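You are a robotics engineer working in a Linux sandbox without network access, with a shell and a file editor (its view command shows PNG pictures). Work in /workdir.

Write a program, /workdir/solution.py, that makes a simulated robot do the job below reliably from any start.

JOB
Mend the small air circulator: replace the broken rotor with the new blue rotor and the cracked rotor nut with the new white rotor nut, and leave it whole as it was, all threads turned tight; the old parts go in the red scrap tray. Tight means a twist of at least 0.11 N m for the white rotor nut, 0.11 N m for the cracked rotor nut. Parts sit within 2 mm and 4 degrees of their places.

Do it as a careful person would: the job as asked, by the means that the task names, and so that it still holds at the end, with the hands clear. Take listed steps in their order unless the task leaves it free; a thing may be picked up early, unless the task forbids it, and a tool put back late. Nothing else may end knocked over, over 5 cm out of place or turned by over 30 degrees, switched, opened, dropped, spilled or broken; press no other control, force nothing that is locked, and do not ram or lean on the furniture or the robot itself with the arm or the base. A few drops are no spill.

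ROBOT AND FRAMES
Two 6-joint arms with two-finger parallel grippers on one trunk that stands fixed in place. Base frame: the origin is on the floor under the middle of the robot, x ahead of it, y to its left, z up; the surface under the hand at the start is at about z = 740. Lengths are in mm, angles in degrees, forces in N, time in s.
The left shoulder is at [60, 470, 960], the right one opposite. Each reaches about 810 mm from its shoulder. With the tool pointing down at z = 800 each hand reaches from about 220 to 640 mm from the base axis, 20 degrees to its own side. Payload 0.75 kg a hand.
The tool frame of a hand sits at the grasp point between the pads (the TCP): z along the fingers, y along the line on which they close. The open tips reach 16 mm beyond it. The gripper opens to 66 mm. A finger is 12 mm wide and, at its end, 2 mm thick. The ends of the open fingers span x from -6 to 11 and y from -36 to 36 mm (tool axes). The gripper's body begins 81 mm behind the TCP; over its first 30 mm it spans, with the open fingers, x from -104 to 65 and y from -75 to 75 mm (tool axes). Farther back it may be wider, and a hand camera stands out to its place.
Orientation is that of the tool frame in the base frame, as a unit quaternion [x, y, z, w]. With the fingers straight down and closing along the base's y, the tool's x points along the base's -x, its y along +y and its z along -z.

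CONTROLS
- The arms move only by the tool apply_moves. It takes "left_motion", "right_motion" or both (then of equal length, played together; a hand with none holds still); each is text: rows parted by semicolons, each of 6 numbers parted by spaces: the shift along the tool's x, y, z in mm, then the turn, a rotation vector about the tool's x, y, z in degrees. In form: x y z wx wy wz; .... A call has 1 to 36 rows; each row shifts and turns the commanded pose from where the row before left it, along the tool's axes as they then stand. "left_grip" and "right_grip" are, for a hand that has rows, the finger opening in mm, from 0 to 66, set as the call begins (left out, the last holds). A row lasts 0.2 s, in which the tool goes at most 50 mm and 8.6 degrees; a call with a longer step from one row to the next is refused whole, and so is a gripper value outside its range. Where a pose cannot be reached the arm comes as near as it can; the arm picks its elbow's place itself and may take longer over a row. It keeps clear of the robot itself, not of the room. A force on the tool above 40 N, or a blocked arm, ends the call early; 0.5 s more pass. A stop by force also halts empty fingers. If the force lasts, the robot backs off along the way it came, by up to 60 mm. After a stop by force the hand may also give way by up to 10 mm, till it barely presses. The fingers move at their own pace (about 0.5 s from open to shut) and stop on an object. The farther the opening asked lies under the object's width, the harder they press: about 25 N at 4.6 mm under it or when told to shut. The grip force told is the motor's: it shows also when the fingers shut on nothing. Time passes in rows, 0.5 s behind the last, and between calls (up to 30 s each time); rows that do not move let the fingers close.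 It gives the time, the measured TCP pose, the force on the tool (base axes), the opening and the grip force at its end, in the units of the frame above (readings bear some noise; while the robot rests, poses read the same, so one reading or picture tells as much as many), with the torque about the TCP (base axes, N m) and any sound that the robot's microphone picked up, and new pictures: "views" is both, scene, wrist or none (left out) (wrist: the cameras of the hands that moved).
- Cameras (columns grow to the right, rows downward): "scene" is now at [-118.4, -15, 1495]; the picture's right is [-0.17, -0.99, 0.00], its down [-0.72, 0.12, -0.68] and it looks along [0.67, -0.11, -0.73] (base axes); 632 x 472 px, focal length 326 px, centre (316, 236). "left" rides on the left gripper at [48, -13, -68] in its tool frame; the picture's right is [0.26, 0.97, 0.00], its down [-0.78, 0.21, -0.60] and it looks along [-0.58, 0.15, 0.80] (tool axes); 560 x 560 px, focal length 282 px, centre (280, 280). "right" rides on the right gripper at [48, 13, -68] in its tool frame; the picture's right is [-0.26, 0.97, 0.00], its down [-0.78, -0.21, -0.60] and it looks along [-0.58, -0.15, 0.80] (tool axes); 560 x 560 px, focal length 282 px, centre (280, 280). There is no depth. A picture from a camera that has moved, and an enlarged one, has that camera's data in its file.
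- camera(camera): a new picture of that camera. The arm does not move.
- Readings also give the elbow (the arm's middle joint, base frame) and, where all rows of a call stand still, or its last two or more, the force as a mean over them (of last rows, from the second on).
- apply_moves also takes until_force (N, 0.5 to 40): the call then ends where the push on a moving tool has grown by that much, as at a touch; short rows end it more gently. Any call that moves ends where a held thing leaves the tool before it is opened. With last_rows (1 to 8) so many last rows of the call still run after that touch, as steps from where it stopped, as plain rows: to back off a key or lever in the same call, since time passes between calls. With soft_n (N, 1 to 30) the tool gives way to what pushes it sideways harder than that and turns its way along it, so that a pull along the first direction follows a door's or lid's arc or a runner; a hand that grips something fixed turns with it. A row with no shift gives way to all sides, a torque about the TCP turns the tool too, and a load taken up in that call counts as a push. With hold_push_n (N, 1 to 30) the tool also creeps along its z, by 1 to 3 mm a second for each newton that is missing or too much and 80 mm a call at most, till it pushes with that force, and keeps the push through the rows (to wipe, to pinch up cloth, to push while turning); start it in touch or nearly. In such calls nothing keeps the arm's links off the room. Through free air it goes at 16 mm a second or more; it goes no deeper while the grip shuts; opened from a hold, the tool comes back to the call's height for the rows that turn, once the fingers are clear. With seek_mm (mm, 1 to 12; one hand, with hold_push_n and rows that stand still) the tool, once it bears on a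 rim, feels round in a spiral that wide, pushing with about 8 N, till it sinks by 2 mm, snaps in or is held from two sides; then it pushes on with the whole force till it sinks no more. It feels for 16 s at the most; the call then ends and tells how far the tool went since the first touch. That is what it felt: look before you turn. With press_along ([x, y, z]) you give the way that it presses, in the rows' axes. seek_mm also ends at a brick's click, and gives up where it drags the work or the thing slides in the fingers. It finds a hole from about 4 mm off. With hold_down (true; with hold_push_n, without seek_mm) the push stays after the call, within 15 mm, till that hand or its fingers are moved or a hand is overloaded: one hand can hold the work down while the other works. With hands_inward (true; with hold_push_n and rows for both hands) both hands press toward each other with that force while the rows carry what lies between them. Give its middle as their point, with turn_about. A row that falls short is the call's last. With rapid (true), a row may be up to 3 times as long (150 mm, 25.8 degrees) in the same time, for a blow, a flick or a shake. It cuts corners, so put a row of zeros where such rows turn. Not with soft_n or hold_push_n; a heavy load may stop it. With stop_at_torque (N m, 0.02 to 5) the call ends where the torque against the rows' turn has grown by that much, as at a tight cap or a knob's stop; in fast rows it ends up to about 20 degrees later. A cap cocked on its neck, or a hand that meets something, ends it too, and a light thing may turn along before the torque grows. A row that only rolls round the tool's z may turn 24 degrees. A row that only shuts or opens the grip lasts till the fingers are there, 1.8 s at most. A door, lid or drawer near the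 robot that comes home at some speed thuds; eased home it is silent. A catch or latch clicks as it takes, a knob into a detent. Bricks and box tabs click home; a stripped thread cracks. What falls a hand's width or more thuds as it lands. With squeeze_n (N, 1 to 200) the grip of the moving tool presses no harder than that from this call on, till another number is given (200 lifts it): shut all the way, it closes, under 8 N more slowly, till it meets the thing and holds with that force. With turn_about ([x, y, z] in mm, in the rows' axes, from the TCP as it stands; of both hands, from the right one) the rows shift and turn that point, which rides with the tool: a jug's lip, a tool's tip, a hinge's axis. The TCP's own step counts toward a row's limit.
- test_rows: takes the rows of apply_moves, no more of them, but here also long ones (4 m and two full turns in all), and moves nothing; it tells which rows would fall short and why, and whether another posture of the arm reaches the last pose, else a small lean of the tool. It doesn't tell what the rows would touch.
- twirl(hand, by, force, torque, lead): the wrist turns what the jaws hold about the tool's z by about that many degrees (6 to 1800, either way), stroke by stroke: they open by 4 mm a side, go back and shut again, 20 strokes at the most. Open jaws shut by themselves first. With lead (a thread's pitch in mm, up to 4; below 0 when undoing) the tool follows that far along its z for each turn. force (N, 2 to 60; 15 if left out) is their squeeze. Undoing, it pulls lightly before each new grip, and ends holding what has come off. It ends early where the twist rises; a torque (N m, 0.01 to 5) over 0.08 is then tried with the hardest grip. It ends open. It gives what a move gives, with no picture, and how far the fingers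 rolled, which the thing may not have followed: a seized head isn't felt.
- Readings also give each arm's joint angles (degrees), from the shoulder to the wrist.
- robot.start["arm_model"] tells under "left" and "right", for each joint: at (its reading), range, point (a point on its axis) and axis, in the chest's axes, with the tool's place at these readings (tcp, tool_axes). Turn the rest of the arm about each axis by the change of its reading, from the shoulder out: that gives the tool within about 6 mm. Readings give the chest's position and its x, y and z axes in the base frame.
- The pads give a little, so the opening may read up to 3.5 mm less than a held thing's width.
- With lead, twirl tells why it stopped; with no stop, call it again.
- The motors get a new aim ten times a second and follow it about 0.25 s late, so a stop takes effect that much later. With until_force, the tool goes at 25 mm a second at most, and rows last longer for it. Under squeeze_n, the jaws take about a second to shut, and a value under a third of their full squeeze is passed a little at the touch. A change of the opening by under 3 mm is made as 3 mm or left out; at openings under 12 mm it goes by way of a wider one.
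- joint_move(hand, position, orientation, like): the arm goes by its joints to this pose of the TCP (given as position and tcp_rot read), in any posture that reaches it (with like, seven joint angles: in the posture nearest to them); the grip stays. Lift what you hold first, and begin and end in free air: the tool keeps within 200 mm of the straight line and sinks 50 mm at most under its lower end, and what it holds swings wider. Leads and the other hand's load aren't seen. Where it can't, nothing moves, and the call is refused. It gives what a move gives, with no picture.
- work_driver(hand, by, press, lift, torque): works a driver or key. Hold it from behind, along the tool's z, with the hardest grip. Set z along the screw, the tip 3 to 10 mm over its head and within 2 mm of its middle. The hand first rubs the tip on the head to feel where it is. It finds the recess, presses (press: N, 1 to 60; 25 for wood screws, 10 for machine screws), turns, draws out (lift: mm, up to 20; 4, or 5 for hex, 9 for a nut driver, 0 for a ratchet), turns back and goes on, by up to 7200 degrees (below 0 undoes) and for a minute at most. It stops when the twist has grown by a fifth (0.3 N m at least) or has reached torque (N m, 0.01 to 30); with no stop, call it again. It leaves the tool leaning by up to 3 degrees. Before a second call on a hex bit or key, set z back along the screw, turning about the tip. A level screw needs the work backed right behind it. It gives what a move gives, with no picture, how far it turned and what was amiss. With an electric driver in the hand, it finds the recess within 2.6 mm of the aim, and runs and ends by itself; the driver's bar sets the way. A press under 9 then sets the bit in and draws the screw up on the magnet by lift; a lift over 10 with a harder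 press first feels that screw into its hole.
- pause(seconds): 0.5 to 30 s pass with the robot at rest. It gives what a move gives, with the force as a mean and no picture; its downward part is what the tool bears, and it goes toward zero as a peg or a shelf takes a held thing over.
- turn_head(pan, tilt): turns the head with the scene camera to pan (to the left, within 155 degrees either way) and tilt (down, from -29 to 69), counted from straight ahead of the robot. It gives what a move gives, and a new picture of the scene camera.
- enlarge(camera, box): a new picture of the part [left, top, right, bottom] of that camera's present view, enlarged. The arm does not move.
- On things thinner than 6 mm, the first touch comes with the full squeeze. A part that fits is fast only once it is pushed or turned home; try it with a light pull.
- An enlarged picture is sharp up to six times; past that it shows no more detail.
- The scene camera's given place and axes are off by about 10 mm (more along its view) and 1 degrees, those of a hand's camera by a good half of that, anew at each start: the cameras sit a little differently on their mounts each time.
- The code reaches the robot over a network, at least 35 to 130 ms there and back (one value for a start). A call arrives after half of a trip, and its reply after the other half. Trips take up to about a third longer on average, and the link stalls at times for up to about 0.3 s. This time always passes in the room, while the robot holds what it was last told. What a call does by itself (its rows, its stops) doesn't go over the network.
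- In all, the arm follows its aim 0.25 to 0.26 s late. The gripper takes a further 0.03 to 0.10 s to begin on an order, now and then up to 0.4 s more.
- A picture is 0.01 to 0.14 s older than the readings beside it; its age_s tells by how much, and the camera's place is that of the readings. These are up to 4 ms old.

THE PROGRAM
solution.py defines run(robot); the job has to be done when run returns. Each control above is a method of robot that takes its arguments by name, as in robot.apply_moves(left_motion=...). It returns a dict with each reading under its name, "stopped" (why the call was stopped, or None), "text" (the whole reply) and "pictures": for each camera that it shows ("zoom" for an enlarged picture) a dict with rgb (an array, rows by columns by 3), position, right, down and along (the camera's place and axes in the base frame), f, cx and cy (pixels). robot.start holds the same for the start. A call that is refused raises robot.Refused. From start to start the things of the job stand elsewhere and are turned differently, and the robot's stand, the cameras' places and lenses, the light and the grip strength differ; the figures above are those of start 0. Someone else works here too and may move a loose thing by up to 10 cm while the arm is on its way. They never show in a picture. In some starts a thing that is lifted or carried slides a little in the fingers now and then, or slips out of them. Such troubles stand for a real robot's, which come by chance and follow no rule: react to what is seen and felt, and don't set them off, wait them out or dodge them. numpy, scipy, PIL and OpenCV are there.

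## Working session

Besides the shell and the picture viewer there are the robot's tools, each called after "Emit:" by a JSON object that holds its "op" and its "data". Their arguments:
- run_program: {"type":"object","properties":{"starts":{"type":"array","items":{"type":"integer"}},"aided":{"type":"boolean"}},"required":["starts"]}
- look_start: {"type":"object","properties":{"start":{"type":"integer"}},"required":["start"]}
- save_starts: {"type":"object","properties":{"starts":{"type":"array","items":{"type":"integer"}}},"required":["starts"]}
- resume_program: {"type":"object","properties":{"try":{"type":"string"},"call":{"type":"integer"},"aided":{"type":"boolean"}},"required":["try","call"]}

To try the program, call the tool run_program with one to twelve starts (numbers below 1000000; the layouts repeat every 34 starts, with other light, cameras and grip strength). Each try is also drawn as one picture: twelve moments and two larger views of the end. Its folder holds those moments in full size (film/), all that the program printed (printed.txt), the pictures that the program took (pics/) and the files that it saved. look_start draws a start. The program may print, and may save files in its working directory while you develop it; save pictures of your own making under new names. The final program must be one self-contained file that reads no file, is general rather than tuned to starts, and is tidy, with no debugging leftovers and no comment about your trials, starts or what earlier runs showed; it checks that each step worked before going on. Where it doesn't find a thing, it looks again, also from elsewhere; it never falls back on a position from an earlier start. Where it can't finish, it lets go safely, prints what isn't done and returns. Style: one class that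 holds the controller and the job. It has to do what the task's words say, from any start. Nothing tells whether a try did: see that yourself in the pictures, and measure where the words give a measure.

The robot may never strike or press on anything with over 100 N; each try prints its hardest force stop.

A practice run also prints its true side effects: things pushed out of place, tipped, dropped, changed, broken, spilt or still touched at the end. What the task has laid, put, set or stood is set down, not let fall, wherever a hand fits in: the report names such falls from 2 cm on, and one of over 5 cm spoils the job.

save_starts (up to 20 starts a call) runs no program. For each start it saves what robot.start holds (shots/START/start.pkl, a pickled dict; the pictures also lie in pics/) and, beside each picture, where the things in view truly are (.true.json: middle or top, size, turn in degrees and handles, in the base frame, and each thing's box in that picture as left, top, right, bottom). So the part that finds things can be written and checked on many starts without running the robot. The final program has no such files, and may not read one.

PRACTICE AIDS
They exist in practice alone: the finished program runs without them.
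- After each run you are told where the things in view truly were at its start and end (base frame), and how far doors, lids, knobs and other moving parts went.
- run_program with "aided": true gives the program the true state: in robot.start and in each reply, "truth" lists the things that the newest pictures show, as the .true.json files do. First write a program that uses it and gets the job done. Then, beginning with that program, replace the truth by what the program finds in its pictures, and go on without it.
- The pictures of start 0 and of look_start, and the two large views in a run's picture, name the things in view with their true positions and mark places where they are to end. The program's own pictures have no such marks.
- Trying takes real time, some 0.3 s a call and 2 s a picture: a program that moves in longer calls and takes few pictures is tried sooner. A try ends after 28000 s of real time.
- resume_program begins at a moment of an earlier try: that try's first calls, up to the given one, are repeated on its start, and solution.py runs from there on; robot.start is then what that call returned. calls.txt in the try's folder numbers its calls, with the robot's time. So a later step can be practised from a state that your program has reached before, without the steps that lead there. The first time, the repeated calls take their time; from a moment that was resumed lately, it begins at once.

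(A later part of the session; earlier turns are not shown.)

```bash
cd /workdir && wc -l src/* && cat mk.sh fin.sh && cat dev/d1.py && cat dev/y2.py && cat dev/tail.py
```

```text
  240 src/head.py
  675 src/job.py
  320 src/motion.py
  379 src/parts.py
  320 src/vision.py
 1934 total
#!/bin/bash
# mk.sh experiment : build a development solution.py
cd /workdir; cat src/head.py src/motion.py src/vision.py src/parts.py $(ls src/job.py 2>/dev/null) dev/tail.py dev/res.py dev/$1.py > solution.py; python3 -m py_compile solution.py
#!/bin/bash
# build the final solution.py
cd /workdir; (cat src/head.py src/motion.py src/vision.py src/parts.py src/job.py; printf '\n\ndef run(robot):\n    Mender(robot).run()\n') > solution.py; python3 -m py_compile solution.py
def dropper(s,plan):
    """plan: {(part name, nth carry): path length} -- open the fingers there"""
    st=dict(held=None,path=0,count={})
    def play(arm,commands,grip=None,**o):
        p=arm.held
        if p is not st['held'] and (p or not s.other(arm).held):
            st.update(held=p,path=0)
            if p: st['count'][p.name]=st['count'].get(p.name,0)+1
        key=p and (p.name,st['count'][p.name])
        if key in plan and grip is None:
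            P=np.array([s.forward(arm,q)[:3,3] for q in [arm.command,*commands]]);d=st['path']+np.cumsum(norm(np.diff(P,axis=0),axis=1));st['path']=d[-1]
            if d[-1]>plan[key] and len(commands)>3:
                k=int((d<=plan.pop(key)).sum())+1;Mender.play(s,arm,commands[:k],**o)
                print('  DROP',s.robot.n(),p.name,ps(s.tool(arm)@p.in_hand))
                Mender.play(s,arm,commands[k:k+1] or commands[-1:],grip=p.width+6);Mender.play(s,arm,[arm.command],grip=0)
        return Mender.play(s,arm,commands,grip,**o)
    s.play=play
    def recover():
        st['r']=st.get('r',0)+1;dump(s,'s0_r%d_%02d'%(st['r'],s.stepno));Mender.recover(s)
    s.recover=recover
def main(s):
    k=resume(s);rng=np.random.default_rng(int(abs(sum(s.now['left_position']))*10)+SEED)
    plan={} if k and not REDROP else {key:rng.uniform(*r) for key,r in DROPS.items()}
    print('drops',plan);dropper(s,plan);s.stepno=k
    if getattr(s,'mid',0): Mender.recover(s)
    go(s,k,LAST)
SEED=0;REDROP=False;LAST=2;VERBOSE=False
DROPS={('guard',1):(30,480)}
def main(s):
    go(s,resume(s),LAST)
LAST=2;VERBOSE=False

import pickle, sys, time, traceback, os
np.set_printoptions(precision=1,suppress=True,linewidth=200)
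class Logged:
    def __init__(self, robot):
        self._r=robot; self.start=robot.start; self.Refused=robot.Refused
        self.log=[('start',{},self._strip(robot.start),None)]; self.tag=None; self.base=0
    def _strip(self,r):
        d=dict(r)
        if d.get('pictures'): d['pictures']={c:{k:v for k,v in p.items() if k!='rgb'} for c,p in d['pictures'].items()}
        return d
    def n(self): return self.base+len(self.log)-1
    def __getattr__(self,n):
        f=getattr(self._r,n)
        def g(**k):
            r=f(**k); self.log.append((n,k,self._strip(r),self.tag))
            if r.get('stopped'): print('  STOP',self.n(),n,r['stopped'][:110])
            snd=[l for l in r.get('text','').split('\n') if 'sound' in l.lower() or 'heard' in l.lower()]
            if snd: print('  SOUND',self.n(),r.get('heard'))
            return r
        return g
    def save(self): pickle.dump(self.log,open('log.pkl','wb'))
def things(s): return [s.fan,s.tray,*s.parts]
def dump(s,name='state'):
    T=things(s)
    d=dict(head=s.head_error,origin=s.origin,greys=s.greys,true0=s.true0,n=s.robot.n(),arms=[{k:v for k,v in vars(a).items() if k!='held'}|{'held':[i for i,t in enumerate(T) if t is a.held]} for a in s.arms],
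           things=[{k:v for k,v in vars(t).items() if k in('pose','state','level','proud','refuted','in_hand','lean','latched','seen','shaken','width')} for t in T])
    pickle.dump(d,open(name+'.pkl','wb'));print('== dump',name,'call',s.robot.n(),'t',s.now['t'])
def load(s,f):
    d=pickle.load(open('/workdir/runs/'+f+'.pkl','rb'));T=things(s);s.origin,s.greys,s.true0=d['origin'],d['greys'],d['true0']
    s.head_error=d.get('head',np.eye(4))
    if s.robot: s.robot.base=d['n']
    for t,x in zip(T,d['things']): vars(t).update(x)
    for a,x in zip(s.arms,d['arms']): vars(a).update(x);a.wound=x.get('wound',0);a.friction=x.get('friction',FRICTION.copy());a.held=T[x['held'][0]] if x['held'] else None
TN={'guard':'front guard',"fan's rim":'small fan body','fan':'small fan body','scrap tray':'red scrap tray'}
def truth(s,name,near=None):
    L=[(np.r_[t['centre'][:2],t['foot_top_z'][0]]-s.true0,t['yaw'],t['tilt']) for t in s.robot.log[-1][2].get('truth',[]) if t['name']==TN.get(name,name) and 'centre' in t]
    if near is not None: L=sorted(L,key=lambda x:norm(x[0]-near))[:1]
    return ' '.join('%s y%d t%d'%(p.round().astype(int).tolist(),y+90,t) for p,y,t in L)
def tr(s,*names):
    s.call('camera',camera='scene');return ' | '.join(n+' '+truth(s,n) for n in names)
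def ps(P): return '%s y%.1f t%.1f'%(P[:3,3],turn_of(P),np.degrees(np.arccos(min(1,P[2,2]))))
def st(s,a,p=np.zeros(3)):
    return '%d pt %s lag %s F %s Mz %.2f gap %.1f'%(s.robot.n(),carry(s.tool(a),p),a.command-s.aim_for(a,a.q),np.array(s.now[a.name+'_wrist_force']),s.now[a.name+'_ft_torque'][2],a.gap)
def overlay(s,V,part,P):
    ims=[]
    for v in V:
        im=np.clip(v.image*s.greys[v.camera],0,255)[...,::-1].astype(np.uint8).copy();R=inv(v.pose)@P
        for u in s.project(v,carry(R,part.outline(inv(R)[:3,3])[:,:3])):
            if abs(u).max()<2000: cv2.circle(im,(int(u[0]),int(u[1])),1,(0,255,0) if s.shown(v,u) else (0,0,255),-1)
        ims.append(cv2.resize(im,(560,560),interpolation=cv2.INTER_AREA))
    return np.hstack(ims)
def spy(s,verbose=True):
    last={};M=Mender
    def match(view,relative,shape,*a,**k):
        r=M.match(s,view,relative,shape,*a,**k);last.update(r=r,view=view,shape=shape,rs=last.get('rs',[])[-3:]+[r]);return r
    def show():
        r=last['r'];return 'h%d s%.2f o%.0f'%(r.hits,r.share,r.odds)
    def save(tag):
        v,r=last['view'],last['r'];im=np.clip(v.image*s.greys[v.camera],0,255)[...,::-1].astype(np.uint8).copy()
        for u in s.project(v,carry(r.pose,last['shape'](inv(r.pose)[:3,3])[:,:3])):
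            if abs(u).max()<2000: cv2.circle(im,(int(u[0]),int(u[1])),1,(0,255,0) if s.shown(v,u) else (0,0,255),-1)
        cv2.imwrite('o_%03d_%s.jpg'%(s.robot.n(),tag.replace(' ','_')),im)
        raw=np.clip(v.image*s.greys[v.camera],0,255)[...,::-1].round().astype(np.uint8)
        pickle.dump(dict(view={k:x for k,x in vars(v).items() if k not in('image','hidden')},png=cv2.imencode('.png',raw)[1],hid=cv2.imencode('.png',v.hidden)[1],grey=s.greys[v.camera],tag=tag,pose=r.pose,before=last.get('before')),open('o_%03d.pkl'%s.robot.n(),'wb'))
    def locate(view,thing,span):
        last['before']=dict(pose=thing.pose,level=thing.level,span=span,states=[p.state for p in s.parts])
        ok=M.locate(s,view,thing,span)
        save(thing.name)
        print('  ',s.robot.n(),'loc' if ok else 'NOLOC',thing.name,show(),ps(view.pose@last['r'].pose),'T',truth(s,thing.name,(s.fan if thing is s.rim else thing).pose[:3,3]));return ok
    def measure_hold(arm):
        p=arm.held;b=p.in_hand;last['before']=dict(in_hand=b,lens=s.lens(arm,arm.fit),states=[p.state for p in s.parts]);ok=M.measure_hold(s,arm);save('held '+p.name)
        print('  ',s.robot.n(),'hold' if ok else 'NOHOLD',p.name,show(),'d',step_of(p.in_hand@inv(b))[3:],p.in_hand[:3,3]-b[:3,3],ps(s.tool(arm)@p.in_hand),'T',truth(s,p.name,(s.tool(arm)@p.in_hand)[:3,3]));return ok
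    def sight_scene(arm,view,share):
        last['before']=None;ok=M.sight_scene(s,arm,view,share);save('cal');print('%s%d/%.2f'%('' if ok else 'NO',last['r'].hits,last['r'].share),end=' ');return ok
    def search(t):
        M.search(s,t);print('   search',t.name,ps(t.pose),'T',truth(s,t.name))
    def plan(arm,part,places,leans=range(0,51,5)):
        return M.plan(s,arm,part,places,leans)
    def approach(arm,part,heading,lean,roll=0):
        print('  ',s.robot.n(),'approach',arm.name,part.name,'hd %.0f lean %d roll %d'%(heading,lean,roll));return M.approach(s,arm,part,heading,lean,roll)
    def shut_on(arm,part):
        try: M.shut_on(s,arm,part)
        finally:
            if part.state!='fitted' or 'nut' not in part.name or VERBOSE: print('   shut',st(s,arm,s.pinch(part)))
    def creep(arm,point,goal,push=0,sticky=1):
        r=M.creep(s,arm,point,goal,push,sticky)
        if sys._getframe(1).f_code.co_name=='lower': lows.append('%.1f/%.1f'%(carry(s.tool(arm),point)[2],s.now[arm.name+'_wrist_force'][2]))
        elif sys._getframe(1).f_code.co_name!='settle': print('  ',s.robot.n(),'creep',goal,push,'err',carry(s.tool(arm),point)-goal,'Fz',s.now[arm.name+'_wrist_force'][2])
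        else: errs.append(carry(s.tool(arm),point)-goal)
        return r
    errs=[];lows=[]
    def lower(arm,point,level,force):
        lows.clear();a=carry(s.tool(arm),point);r=M.lower(s,arm,point,level,force)
        print('  ',s.robot.n(),'lower',a,'to %.1f/%d:'%(level[2],force),*lows,carry(s.tool(arm),point)[:2]);return r
    def settle(arm,point,goal,slack,*a):
        errs.clear();e0=carry(s.tool(arm),point)-goal;r=M.settle(s,arm,point,goal,slack,*a)
        if slack<.6: print('   settle',e0,len(errs),*errs[-2:],'fr',(arm.friction*100).astype(int))
        return r
    def twist(nut,end,push=0,pace=21):
        start=-s.right.q[5];r=M.twist(s,nut,end,push,pace)
        if s.right.gap<30 and abs(end-start)<12 and s.now['right_ft_torque'][2]<np.median(s.twists+[.08])+.1: print('%.2f'%s.now['right_ft_torque'][2],end=' ')
        elif s.right.gap<30 or nut is s.guard and not s.right.held: print('   tw',s.robot.n(),'%.0f'%(end-start),'p%.1f'%nut.proud,carry(s.tool(s.right),s.pinch(nut))-nut.pose[:3,3],'Mz',s.now['right_ft_torque'][2],'j6 %.2f'%((s.right.command-s.right.q)[5]),tr(s,nut.name,'fan') if VERBOSE and 'white' in nut.name else '')
        return r
    def let_go(part):
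        M.let_go(s,part)
        if part in s.pins: print('   letgo',st(s,s.right,s.pinch(part)),tr(s,'fan','guard','guard pin'))
    def tint_map(view,t,centre,span):
        r=M.tint_map(s,view,t,centre,span)
        if span<200: print('   tint',t.name,'%.2f'%r[0].max(),r[1].reshape(-1,3)[r[0].argmax()],'T',truth(s,t.name))
        return r
    def land(arm,heading,offset=0):
        lows.clear();last.pop('hang',None);P=[];az=s.azimuth(arm,s.fan.pose[:3,3]);part=arm.held
        try:
            for p in M.land(s,arm,heading,offset):
                P.append(np.r_[spin(-az*UP)@p,1.6*turn_of(inv(s.fan.pose)@s.tool(arm)@part.in_hand)*(heading is None)]);yield p
        finally:
            if P:
                P=np.array(P);k=np.abs(P[:,2]-.3).argmin()
                print('  ',s.robot.n(),'land',part.name,offset if np.any(offset) else '','n%d z0 %.0f at'%(len(P),P[0,2]),P[k],'end',P[-1],'F%.0f'%s.now[arm.name+'_wrist_force'][2],*lows[-2:])
    def pin_patches():
        r=M.pin_patches(s);T=s.robot.log[-1][2].get('truth',[])
        P=sorted([t for t in T if t['name']=='guard pin' and 'centre' in t],key=lambda t:t['centre'][1])
        h=last.setdefault('hang',r)
        if h is not r: lows.append('<%s A%s z%s T%s>'%((100*(np.abs(r-h)>.25).sum((1,2))/((r+h>0).sum((1,2))+1)).astype(int),(h>0).sum((1,2))//4,s.pin_depths(),[(int(t['centre'][2]-749-112),t['tilt']) for t in P]))
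        return r
    def lose(arm):
        print('   LOSE',arm.held.name,ps(s.tool(arm)@arm.held.in_hand));M.lose(s,arm)
    def look_round(place,part):
        V=M.look_round(s,place,part);T=[t for t in s.robot.log[-1][2].get('truth',[]) if t['name']==TN.get(part.name,part.name)]
        last['V']=V;last['fits']=[]
        pickle.dump(dict(views=[dict(view={k:x for k,x in vars(v).items() if k not in('image','hidden')},png=cv2.imencode('.png',np.clip(v.image*s.greys[v.camera],0,255)[...,::-1].round().astype(np.uint8))[1],hid=cv2.imencode('.png',v.hidden)[1],grey=s.greys[v.camera]) for v in V],
            place=place,part=s.parts.index(part),truth=T,true0=s.true0,fan=s.fan.pose,states=[p.state for p in s.parts]),open('x_%03d.pkl'%s.robot.n(),'wb'))
        return V
    def match_views(views,part,pose):
        r=M.match_views(s,views,part,pose);last['fits'].append(r);return r
    def examine(part):
        last['fits']=[]
        try: M.examine(s,part)
        finally:
            if last['fits']:
                sh,P=max(last['fits'],key=lambda f:f[0]);cv2.imwrite('x_%03d.jpg'%s.robot.n(),overlay(s,last['V'],part,P))
                print('  ',s.robot.n(),'examine',part.name,'s%.2f'%sh,'mid',carry(P,part.height/2*UP),'t%.0f'%tilt_of(P),'T',[((t['centre']-s.true0).round().tolist(),t['tilt']) for t in s.robot.log[-1][2].get('truth',[]) if t['name']==TN.get(part.name,part.name)])
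    def plan_fallen(part):
        a,l,P=M.plan_fallen(s,part);print('   planfallen',a.name,'rel',l,'tool tilt %.0f'%(180-tilt_of(P)),'q',s.joints_for(a,P).round(),'room %.0f'%s.clearance(a,part,P));return a,l,P
    for f in (look_round,match_views,examine,plan_fallen,land,pin_patches,tint_map,let_go,lose,match,locate,measure_hold,sight_scene,search,approach,shut_on,creep,twist,settle,lower): setattr(s,f.__name__,f)
VERBOSE=False
def go(s,first=0,last=99):
    for k,(name,step) in list(enumerate(s.steps()))[first:last]:
        print('##',k,name);s.stepno=k
        def noisy():
            try: step()
            except Setback as e:
                print('  SETBACK',s.robot.n(),[(p.name,p.state,ps(p.pose),truth(s,p.name)) for p in s.parts if 0 and p.state=='missing' or p.name in str(e) and 'slipped' in str(e)]);raise
        if not s.attempt(name,noisy): print('GAVE UP');return
        dump(s,'s%02d'%(k+1))
    for a in s.arms: s.park(a)
def run(robot):
    r=Logged(robot); out=sys.stdout; sys.stdout=open('out.txt','w',buffering=1); t0=time.time()
    try:
        s=Mender(r);spy(s);s.true0=np.array([[*t['centre'][:2],749] for t in s.now.get('truth',[]) if t['name']=='small fan body']+[[0,0,749]])[0]
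        main(s)
    except Exception: traceback.print_exc(file=sys.stdout)
    finally: print('real time',round(time.time()-t0),'cpu',round(time.process_time()));r.save(); sys.stdout.close(); sys.stdout=out
```

```bash
cd /workdir && cat src/head.py src/motion.py
```

```text
"""Mend the small air circulator: exchange its rotor and rotor nut, and close it again.

Places are given in the work frame: its origin is on the parts board under the fan's
shaft, its axes run along the board's edges. Each arm is calibrated against the fan
with its own camera, and every part is measured in the hand before it is fitted.
"""
from contextlib import suppress
from functools import partial
from types import SimpleNamespace

import cv2
import numpy as np
from numpy.linalg import inv, norm
from scipy.spatial.transform import Rotation

# The arms: the six joints in use, their friction and sag (degrees) and stiffness (N mm / degree).
JOINTS = [0, 1, 3, 4, 5, 6]
FRICTION = np.array([0.25, 0.55, 0.55, 0.1, 0.15, 0.25])
SAG = np.array([0, -0.92, -0.6, 0, 0, 0])
SAG_PER_REACH = np.array([0, -0.0027, -0.0005, 0, 0, 0])
STIFFNESS = np.array([750, 4600, 3950, 180, 650, 180])
# Calibration: the camera on the hand (6), the joint offsets (6) and the arm's mount (6).
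FIT_SPREAD = np.array([6, 6, 6, 0.7, 0.7, 0.7, 1, 1, 1, 3, 3, 3, 18, 18, 8, 1, 1, 1])
VIEW_NOISE = np.array([0.2, 0.2, 0.2, 0.06, 0.06, 0.06])
BOARD_HEIGHT = 749
HOVER = 35
UP = np.array([0.0, 0.0, 1.0])

# Colours, as weights on the white-balanced red, green and blue, and on the redness regardless of shade.
WHITE = np.array([1, 1, 1, 0]) / 3
DARK = -WHITE
ORANGE = np.array([1.0, 0, -1, 0])
BLUE = -ORANGE
TEAL = np.array([-1.0, 1, 0, 0])
YELLOW = np.array([0, 1.0, -1, 0])
RED = np.array([0, 0, 0, 1.0])
ANY = np.zeros(4)

# The hand, in the tool's frame: one finger's edges and hull (from its pad), and corners of the body.
FINGER_EDGES = np.array([[[8.35, 1.18, 15.88], [13.77, 11.19, -9.43]],
                         [[5.95, 0.35, 16.42], [-1.98, 0.12, 15.69]],
                         [[-1.5, 0.16, 15.85], [-15.85, 3.72, -27.81]]])
FINGERTIP = np.array([3.0, 0, 16])
FINGER_HULL = np.array([[-3, -0.3, 17.5], [9.5, -0.3, 17.5], [10, 4, 17.5], [-24, 4, -50], [27, 6, -50],
                        [27, 55, -45], [-24, 55, -45]])
FINGER_CORNERS = np.array([[11, 3, 16], [-6, 3, 16], [14, 12, -10], [20, 25, -35], [-18, 25, -35]])
BODY_CORNERS = np.array([[x, y, -81] for x in (-30, -10, 10, 30) for y in (35, 55, 75)]
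                        + [[x, y, -81] for x in (-65, -85, -106) for y in (8, 25)]
                        + [[x, y, z] for x in (-50, 0, 50) for y in (0, 50) for z in (-130, -180, -230)])
CAMERA_CORNERS = np.array([[x, y, z] for x in (-11, 11) for y in (-11, 11) for z in (0, -18)])

# The work place. Bulk is given as upright cylinders: x, y, radius, top.
BOARD = np.array([[-183.8, -308.8], [143.8, 438.8]])
HOLDERS = np.array([[-130.0, -185, 0], [-130, -245, 0]])
TRAY, TRAY_FLOOR = (129, 80), 4
GUARD_REST = np.array([-20.0, -420, -9])
LUGS = np.array([[0.0, -92, 0], [0, 92, 0]])
FAN_BULK = np.array([[0, 0, 83, 101], [0, -92, 12, 108], [0, 92, 12, 108], [-90, 0, 12, 85], [90, 0, 12, 85]])

THREAD_PITCH, THREAD_LENGTH, TIGHT = 1.0, 6.1, 0.11
STROKE = 135
FINE_STEP = 0.8
# The hand's heading from the guard's, at which its camera sees both pins.
GUARD_HEADING = 4

# Outlooks for calibrating: the place looked at, heading from the arm's bearing, lean, distance.
RIGHT_OUTLOOKS = [(60 * UP, 0, 20, 200), (60 * UP, 70, 20, 150), (60 * UP, -70, 20, 150),
                  (136 * UP, -70, 5, 55), (136 * UP, 70, 5, 55), (136 * UP, 0, 30, 55),
                  (HOLDERS[1], 0, 5, 55), (HOLDERS[1], 70, 0, 55), (HOLDERS[1], -70, 0, 55)]
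LEFT_OUTLOOKS = [(np.array([-60, 100, 60.0]), 0, 20, 200), (60 * UP, 0, 35, 200), (np.array([-60, 100, 60.0]), 40, 15, 150),
                 (136 * UP, 0, 45, 60)]

# Turned parts, as (radius, height) over their foot, and the corners of one rotor blade.
PIN = [(1.56, 0), (2.82, 2.1), (2.82, 11), (7, 11), (7, 21.3), (8.5, 21.3), (8.5, 23), (5, 24.5)]
NUT = [(12.6, 0), (12.6, 12.9), (10, 16.3), (4, 17.8)]
BLADE = np.array([[u, v, 9.1 + 0.33 * v] for u, v in
                  [(24, -10.1), (46.3, -18.6), (60, -10.75), (62.5, 7.7), (51, 22.3), (24, 12.2)]])


def frame(position=(0, 0, 0), rotation=np.eye(3)):
    pose = np.eye(4)
    pose[:3, :3] = rotation
    pose[:3, 3] = position
    return pose


def spin(degrees):
    return cv2.Rodrigues(np.radians(np.asarray(degrees, float)))[0]


def nudge(step):
    """The pose for a shift in mm and a rotation vector in degrees."""
    return frame(step[:3], spin(step[3:6]))


def step_of(pose):
    return np.r_[pose[:3, 3], Rotation.from_matrix(pose[:3, :3]).as_rotvec(degrees=True)]


def carry(pose, points):
    return np.asarray(points, float) @ pose[:3, :3].T + pose[:3, 3]


def bearing(vector):
    return np.degrees(np.arctan2(vector[1], vector[0]))


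def along(heading):
    return np.array([np.cos(np.radians(heading)), np.sin(np.radians(heading)), 0])


def aim(position, heading, lean=0):
    """A tool pose with the fingers down, leaning and looking toward the heading."""
    return frame(position, spin([0, 0, heading]) @ spin([0, -lean, 0]) @ np.diag([-1.0, 1, -1]))


def shifted(pose, shift):
    return frame(shift) @ pose


def upright(place, turn=0):
    return frame(place, spin(turn * UP))


def turn_of(pose):
    return bearing(pose[:3, 0])


def tilt_of(pose):
    return np.degrees(np.arctan2(norm(pose[:2, 2]), pose[2, 2]))


def wrapped(angle):
    return (angle + 180) % 360 - 180


def mirrored(points):
    return np.vstack([points, points * [1, -1, 1]])


def slopes(function, x):
    """The value of a function and its numerical Jacobian."""
    value = function(x)
    return value, np.array([(function(x + 1e-3 * unit) - value) / 1e-3 for unit in np.eye(len(x))]).T


def contrast(inner, outer, colours):
    """By how much the inner samples have more of these colours; for ANY, by how much they differ at all."""
    change = inner - outer
    return np.where(colours.any(-1), (change * colours).sum(-1), norm(change * (1.7 * WHITE + 1.5 * RED), axis=-1))


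# An outline has one row for each edge point: place, tangent, outward direction, colour inside.
def ring(centre, radius, colour, count=32):
    angles = np.arange(count) * 2 * np.pi / count
    out = np.c_[np.cos(angles), np.sin(angles), np.zeros(count)]
    return np.c_[centre + radius * out, np.cross(UP, out), out, np.tile(colour, (count, 1))]


def edge(start, end, out, colour, count):
    start, end = np.asarray(start, float), np.asarray(end, float)
    places = start + np.outer((np.arange(count) + 0.5) / count, end - start)
    return np.c_[places, np.tile(np.r_[(end - start) / norm(end - start), out, colour], (count, 1))]


def rectangle(centre, halves, colour, count):
    rows = []
    for k in range(4):
        out = along(90 * k)
        middle, side = centre + out * halves[k % 2], np.cross(UP, out) * halves[1 - k % 2] * 0.82
        rows.append(edge(middle - side, middle + side, out, colour, count))
    return np.vstack(rows)


def placed(pose, outline):
    rotation = pose[:3, :3].T
    return np.c_[carry(pose, outline[:, :3]), outline[:, 3:6] @ rotation, outline[:, 6:9] @ rotation, outline[:, 9:]]


def far_side(outline, eye):
    return outline[((outline[:, :3] - eye) * outline[:, 6:9]).sum(1) > 0]


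def silhouette(profile, colour, eye):
    """The outline of a turned part as seen from the eye."""
    profile = np.array(profile, float)
    rows = [ring(UP * height, radius, colour, int(16 + 2 * radius)) for radius, height in profile]
    for (r0, z0), (r1, z1) in zip(profile, profile[1:]):
        cosine = (r0 + (r1 - r0) * (eye[2] - z0) / max(z1 - z0, 1e-3)) / max(norm(eye[:2]), 1e-3)
        for side in (1, -1) if z1 - z0 > 2 and abs(cosine) < 0.98 else ():
            out = along(bearing(eye) + side * np.degrees(np.arccos(cosine)))
            rows.append(edge(out * r0 + UP * z0, out * r1 + UP * z1, out, colour, int(z1 - z0)))
    rows = np.vstack(rows)
    rays = rows[:, :3] - eye
    passing = rows[:, None, :3] + (rays / norm(rays, axis=1)[:, None])[:, None] * np.arange(-30, 30, 0.25)[:, None]
    solid = np.interp(passing[..., 2], profile[:, 1], profile[:, 0], 0, 0)
    return rows[(norm(passing[..., :2], axis=2) > solid - 0.03).all(1)]


def rotor_outline(colour, eye):
    """Five blades, less what the hub hides of them, and the bore."""
    blade = np.vstack([edge(a, b, np.cross(b - a, UP) / norm(b - a), colour, int(norm(b - a) / 3.5))
                       for a, b in zip(BLADE, BLADE[1:])])
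    rows = np.vstack([placed(upright(0, 72 * k), blade) for k in range(5)])
    rays = rows[:, :3] - eye
    rows = rows[norm(eye[:2] + rays[:, :2] * (28 - eye[2]) / rays[:, 2:], axis=1) > 19]
    return np.vstack([rows, ring(28 * UP, 3.05, DARK - 0.5 * colour, 24)])


def rim_outline(height, bore, reach=101):
    """The outer edge of the fan's or the guard's rim, with the ends and holes of both lugs."""
    rim = ring(height * UP, 82, WHITE, 120)
    rows = [rim[np.abs(rim[:, 0]) > 14]]
    for lug in LUGS:
        end = lug * reach / 92 + height * UP
        rows += [ring(lug + height * UP, bore, DARK, 20), edge(end - [7, 0, 0], end + [7, 0, 0], lug / 92, WHITE, 5)]
    return np.vstack(rows)


def tray_outline(eye):
    return rectangle(14 * UP, TRAY, RED, 20)


class Setback(Exception):
    """A step of the job did not work."""


class Mender:
    """The controller of both arms, and the job."""

    def __init__(self, robot):
        self.robot = robot
        self.now = robot.start
        self.origin = np.array([0.0, 0.0, BOARD_HEIGHT])
        self.arms = [self.make_arm("left", 1), self.make_arm("right", -1)]
        self.left, self.right = self.arms
        self.greys, self.head_error, self.twists = {}, np.eye(4), []
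        self.stop = ""
        self.make_parts()

    # ------------------------------------------------------------------ kinematics

    def make_arm(self, name, side):
        model = self.now["arm_model"][name]
        axes, points = np.array(model["axis"])[JOINTS], np.array(model["point"])[JOINTS]
        shoulder = np.r_[points[0, :2], points[1, 2]]
        tool_axes = Rotation.from_matrix(np.transpose(model["tool_axes"])).as_matrix()
        lens = Rotation.from_euler("ZYX", [90 - side * 14.87, 0, -36.62], degrees=True).as_matrix()
        arm = SimpleNamespace(
            name=name, side=side, at=np.array(model["at"])[JOINTS], limits=np.array(model["range"])[JOINTS],
            axes=axes / norm(axes, axis=1)[:, None], points=points - shoulder,
            shoulder=shoulder + np.round(self.now["chest position"]),
            tool=frame(model["tcp"] - shoulder, tool_axes), lens=frame([47.7, -side * 13.5, -68.4], lens),
            fit=np.zeros(18), doubt=np.diag(FIT_SPREAD ** 2), views=[], sag=SAG.copy(), friction=FRICTION.copy(),
            wound=0, held=None, in_step=False)
        self.read_arm(arm)
        arm.command = self.aim_for(arm, arm.q)
        return arm

    @staticmethod
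    def forward(arm, q, jacobian=False):
        """The tool's pose from the shoulder; on request also its change for each degree of a joint."""
        pose, axes, points = np.eye(4), [], []
        for axis, point, turn in zip(arm.axes, arm.points, q - arm.at):
            axes.append(pose[:3, :3] @ axis)
            points.append(carry(pose, point))
            rotation = spin(axis * turn)
            pose = pose @ frame(point - rotation @ point, rotation)
        pose = pose @ arm.tool
        if jacobian:
            return pose, np.vstack([np.radians(np.cross(axes, pose[:3, 3] - points)).T, np.transpose(axes)])
        return pose

    def inverse(self, arm, goal, q):
        for _ in range(40):
            pose, jacobian = self.forward(arm, q, True)
            error = np.r_[goal[:3, 3] - pose[:3, 3], step_of(goal @ inv(pose))[3:]]
            change = np.linalg.solve(jacobian, error)
            largest = np.abs(change).max()
            q = q + change * min(1, 15 / (largest + 1e-9))
            q[2] = max(q[2], 12)
            if largest < 0.01:
                return q
        return None

    def read_arm(self, arm):
        """Take the joints from the last reply; the tool's position refines their rounded readings."""
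        angles = np.array(self.now[arm.name + "_joint angles"])[JOINTS]
        pose, jacobian = self.forward(arm, angles, True)
        miss = self.now[arm.name + "_position"] - arm.shoulder - pose[:3, 3]
        arm.q = angles + jacobian[:3].T @ np.linalg.solve(jacobian[:3] @ jacobian[:3].T + 3 * np.eye(3), miss)
        arm.gap = self.now[arm.name + "_finger_gap"]

    def mount(self, arm, fit=None):
        return frame(arm.shoulder - self.origin) @ nudge((arm.fit if fit is None else fit)[12:])

    def tool(self, arm, q=None, fit=None):
        """Where the tool truly is, in the work frame."""
        q, fit = arm.q if q is None else q, arm.fit if fit is None else fit
        return self.mount(arm, fit) @ self.forward(arm, q + fit[6:12])

    @staticmethod
    def lens(arm, fit):
        return shifted(arm.lens, fit[:3]) @ frame(rotation=spin(fit[3:6]))

    def other(self, arm):
        return self.left if arm is self.right else self.right

    def azimuth(self, arm, place):
        return bearing(place - self.mount(arm)[:3, 3])

    def joints_for(self, arm, pose, spare=0):
        """The joint angles that put the tool at this pose, or None where the arm can't reach so far beyond it."""
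        goal = inv(self.mount(arm)) @ pose
        wrist = carry(goal, [0, 0, -200])
        if not 190 + spare < norm(wrist) < 596 - spare:
            return None
        q = np.array([bearing(wrist) * arm.axes[0, 2], 15, 80, 0, 70, 0])
        q[5] = bearing(self.forward(arm, q)[:3, :3].T @ goal[:3, 0]) * np.sign(arm.axes[5] @ arm.tool[:3, 2])
        q = self.inverse(arm, goal, q)
        if q is None:
            return None
        q = q - arm.fit[6:12]
        return q if (q > arm.limits[:, 0] + 4).all() and (q < arm.limits[:, 1] - 4).all() else None

    # ------------------------------------------------------------------ moving

    def call(self, control, **arguments):
        try:
            reply = getattr(self.robot, control)(**arguments)
        except self.robot.Refused as refusal:
            raise Setback("the robot refused a call (%s)" % refusal)
        if "left_position" in reply:
            self.now = reply
            for arm in self.arms:
                self.read_arm(arm)
        for sound in (reply.get("heard") or "").split(", "):
            if sound in ("pop", "snap"):
                self.hear_catch(sound == "snap")
        return reply

    def hear_catch(self, latched):
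        """A pin's catch was heard: that of the pin at the right hand, else it is unknown which."""
        near = [pin for pin in self.pins if norm((self.seat_of(pin) - self.tool(self.right)[:3, 3])[:2]) < 30]
        for pin in near or [pin for pin in self.pins if pin.latched != latched]:
            pin.latched = latched if near else None

    def aim_for(self, arm, q):
        """The command under which the soft joints would rest at these angles, friction aside."""
        return q + arm.sag + SAG_PER_REACH * (norm(self.forward(arm, q)[:2, 3]) - 450)

    def at_ease(self, arm):
        """The command that neither presses nor moves a joint; the present one where that is near enough."""
        present, neutral = arm.command - arm.wound, self.aim_for(arm, arm.q)
        return np.where(np.abs(present - neutral) < [0.08, 0.15, 0.25, 0.4, 0.15, 0.4], present, neutral)

    def play(self, arm, commands, grip=None, **options):
        """Command these joint angles, one a row. Tells whether all rows ran."""
        if grip is not None:
            options[arm.name + "_grip"] = float(grip)
        for first in range(0, len(commands), 36):
            batch = commands[first:first + 36]
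            poses = [self.forward(arm, q) for q in [arm.command, *batch]]
            rows = [" ".join("%.3f" % v for v in step_of(inv(a) @ b)) for a, b in zip(poses, poses[1:])]
            stopped = self.call("apply_moves", **{arm.name + "_motion": ";".join(rows)}, **options)["stopped"]
            arm.command, self.stop = batch[-1], stopped or ""
            if stopped:
                arm.command, arm.wound, arm.in_step = self.aim_for(arm, arm.q), 0, False
                self.regain_command(arm)
            if arm.held and (arm.gap < arm.held.width - 4 or "left the tool" in self.stop):
                self.lose(arm)
            if stopped:
                return False
        return True

    def regain_command(self, arm):
        """Rows only add up, and a stop loses their count; so command an absolute pose again."""
        if not arm.in_step or not arm.held:
            pose = shifted(self.forward(arm, arm.command), arm.shoulder)
            with suppress(Setback):
                self.call("joint_move", hand=arm.name, position=pose[:3, 3].tolist(),
                          orientation=Rotation.from_matrix(pose[:3, :3]).as_quat().tolist(),
                          like=list(self.now[arm.name + "_joint angles"]))
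                arm.in_step = True

    def move(self, arm, pose, pace=22, free=True, **options):
        """Go straight to the pose, leading each joint by its sag and friction. Pace is in mm a row."""
        goal = self.joints_for(arm, pose)
        if goal is None:
            raise Setback("the %s arm can't reach a place it needs" % arm.name)
        start, end = self.forward(arm, arm.q)[:3, 3], self.forward(arm, goal)[:3, 3]
        length, turn = norm(end - start), np.abs(goal - arm.q).max()
        count = int(max(2, np.sqrt(length * 12 / pace), length / pace, turn / 4) + 0.99)
        path = [arm.q]
        for share in (1 - np.cos(np.pi * np.arange(1, count + 1) / count)) / 2:
            blend = arm.q + share * (goal - arm.q)
            q = self.inverse(arm, frame(start + share * (end - start), self.forward(arm, blend)[:3, :3]), blend)
            path.append(blend if q is None else q)
        return self.follow(arm, path, free, **options)

    def follow(self, arm, path, free=False, wound=0, **options):
        """Run through these joint angles. In free air, learn the arm's sag from where it ends."""
        lead = np.clip(arm.command - arm.wound - self.aim_for(arm, arm.q), -arm.friction, arm.friction)
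        commands, arm.wound = [], wound
        for before, q in zip(path, path[1:]):
            lead = np.clip(lead + 8 * (q - before), -arm.friction, arm.friction)
            commands.append(self.aim_for(arm, q) + lead + wound)
        if not self.play(arm, self.spaced(arm, commands, 3 if options.get("rapid") else 1), **options):
            return False
        if free and arm.in_step:
            sure = np.abs(lead) >= arm.friction
            arm.sag = arm.sag + 0.6 * sure * np.clip(path[-1] - arm.q, -0.8, 0.8) * [0, 1, 1, 0, 0, 0]
        return True

    def spaced(self, arm, commands, haste=1):
        """Put in further rows wherever a step would be too long for one, and two in which the arm comes to rest."""
        rows, last = [], arm.command
        for q in commands:
            step = step_of(inv(self.forward(arm, last)) @ self.forward(arm, q))
            rows.extend(np.linspace(last, q, int(max(norm(step[:3]) / 42, norm(step[3:]) / 7.5) / haste) + 2)[1:])
            last = q
        return rows + [last, last]

    def safe_height(self):
        """The height at which an empty hand passes over the fan and whatever may lie on it."""
        if "fallen" in (self.guard.state, self.old_rotor.state, self.new_rotor.state):
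            return 220
        return 177 if self.guard.state == "fitted" else 157

    def travel(self, arm, pose, **options):
        """Rise to a safe height, cross over, and come down to the pose."""
        here = self.tool(arm)
        height = self.safe_height() + (arm.held.grip if arm.held else 0)
        if norm((pose - here)[:2, 3]) < 25 and abs(wrapped(turn_of(pose) - turn_of(here))) < 20:
            height = min(height, max(here[2, 3], pose[2, 3]))
        if here[2, 3] < height - 8:
            self.move(arm, self.raised(arm, here, height), free=False)
        self.regain_command(arm)
        stops = [self.raised(arm, pose, height), pose] if pose[2, 3] < height - 8 else [pose]
        if not all(self.move(arm, stop, **options) for stop in stops):
            raise Setback("the %s arm was stopped on its way" % arm.name)

    def rise(self, arm, distance, **options):
        here = self.tool(arm)
        self.move(arm, self.raised(arm, here, here[2, 3] + distance), free=False, **options)

    def raised(self, arm, pose, height):
        """The pose brought to this height, leaning outward as far as the reach needs."""
        place = np.r_[pose[:2, 3], height]
        hinge = along(self.azimuth(arm, place) - 90)
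        for lean in range(0, 41, 2):
            high = frame(place, spin(hinge * lean) @ pose[:3, :3])
            if self.joints_for(arm, high, 4) is not None:
                break
        return high

    def levers(self, arm, point):
        """How far a point on the tool goes for a degree of each joint."""
        pose, jacobian = self.forward(arm, arm.q + arm.fit[6:12], True)
        swing = np.radians(np.cross(jacobian[3:].T, pose[:3, :3] @ point)).T
        return self.mount(arm)[:3, :3] @ (jacobian[:3] + swing)

    def winding(self, arm, point, push):
        """How far each joint's command must lead for the point to push down with this force."""
        return -push * np.degrees(self.levers(arm, point)[2]) / STIFFNESS

    def creep(self, arm, point, goal, push=0, sticky=1):
        """One fine step of a point on the tool, by waist, shoulder and wrist alone.

        The other joints stay stuck in their friction, so they add no error. Gives the change asked of each joint.
        """
        change = np.zeros(6)
        used = [0, 1, 4]
        change[used] = np.linalg.solve(self.levers(arm, point)[:, used], goal - carry(self.tool(arm), point))
        change *= np.abs(change) > [0.025, 0.06, 1, 1, 0.08, 1]
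        led = self.aim_for(arm, arm.q + change) + np.sign(change) * arm.friction * sticky
        command = np.where(change, led, self.at_ease(arm))
        if np.any(arm.wound):
            command[3] = (arm.command - arm.wound)[3]
        arm.wound = self.winding(arm, point, push)
        self.play(arm, self.spaced(arm, [command + arm.wound]))
        return change

    def settle(self, arm, point, goal, slack, tries):
        """Bring a point on the tool to the goal in free air, learning what moves each joint. Gives the miss."""
        for attempt in range(tries + 1):
            miss = carry(self.tool(arm), point) - goal
            left = miss * UP * (abs(miss[2]) < 1.7)
            if norm(miss - left) < slack or attempt == tries:
                return miss
            before = arm.q
            asked = self.creep(arm, point, goal + left)
            way, drift = np.sign(asked), (arm.q - before)[2]
            short = way * (before + asked - arm.q)
            short = np.clip(np.where(short > 0.8 * np.abs(asked), np.maximum(short, 0.1), short), -0.5, 0.5)
            arm.sag = arm.sag + 0.35 * short * way
            arm.sag[2] -= (drift + 0.3 * FRICTION[2] * np.sign(drift)) * (abs(drift) > 0.08)
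            arm.friction = np.clip(arm.friction + 0.35 * short * [1, 0, 0, 0, 1, 0], FRICTION / 2, FRICTION + 0.3)

    def centre(self, arm, point, goal):
        """Bring a point on the tool to rest at the goal. Tells whether it got there."""
        for tries in (4, 2, 2, 2):
            self.settle(arm, point, goal, 0.9, tries)
            blocked = self.now[arm.name + "_wrist_force"][2] > 6
            self.relax(arm)
            miss = carry(self.tool(arm), point) - goal
            if blocked or norm(miss[:2]) < 1.8 and -3.5 < miss[2] < 2.8:
                break
        return norm(miss[:2]) < 3.5 and miss[2] < 4

    def lower(self, arm, point, goal, force):
        """Step a point on the tool down to the goal, unless it bears with this force first. Gives the height reached.

        The shoulder makes the steps, and the wrist keeps to a line; they shake it so that its friction doesn't count.
        """
        push, idle, place = 0, 1.5, carry(self.tool(arm), point)
        for _ in range(24):
            step = min(place[2] - goal[2], 2)
            if step < 0.6 or push > force + 4:
                break
            self.creep(arm, point, np.r_[goal[:2], place[2] - step], push, [1, 1, 1, 1, 0, 1])
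            before, place = place, carry(self.tool(arm), point)
            short, borne = step - (before - place)[2], self.now[arm.name + "_wrist_force"][2]
            if short < 0.3 * step:
                idle = min(idle, borne)
            elif short > 0.6 * step and borne > idle + force:
                break
            push += 0.7 * short * max(1, force / 6 * (short > 0))
        return place[2]

    def glide(self, arm, point, miss, skew):
        """Carry a downward move on by one fine step, steering against a point's miss and the hand's skew.

        The joints go on the way they came, so that their friction stays taken up.
        """
        command = self.inverse(arm, shifted(self.forward(arm, arm.command), -FINE_STEP * UP), arm.command)
        waist, wrist = np.linalg.solve(self.levers(arm, point)[:2, [0, 4]], -miss[:2])
        command[4] += 0.35 * wrist
        change, neutral = np.array([waist, 0, 0, 0, 0, skew]), self.aim_for(arm, arm.q)
        lead = np.sign(change) * np.maximum(np.sign(change) * (command - neutral), 0.3 * FRICTION) + 0.6 * change
        self.play(arm, self.spaced(arm, [np.where(np.abs(change) > [0.035, 1, 1, 1, 1, 0.12], neutral + lead, command)]))

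    def rock(self, arm, angle):
        """Roll the hand to and fro while it bears on."""
        shares = np.sin(np.linspace(0, 2 * np.pi, 13))
        self.play(arm, [arm.command + np.eye(6)[5] * angle * share for share in shares[1:]])

    def set_grip(self, arm, opening, **options):
        self.play(arm, [arm.command], grip=opening, **options)

    def relax(self, arm):
        """Stop pressing: command the pose that the arm has."""
        command, arm.wound = self.at_ease(arm), 0
        self.play(arm, self.spaced(arm, [command]))

    def park(self, arm):
        pose = aim(arm.shoulder - self.origin + [260, 0, 30], 0)
        if norm((self.tool(arm) - pose)[:3, 3]) > 40:
            self.travel(arm, pose)
```

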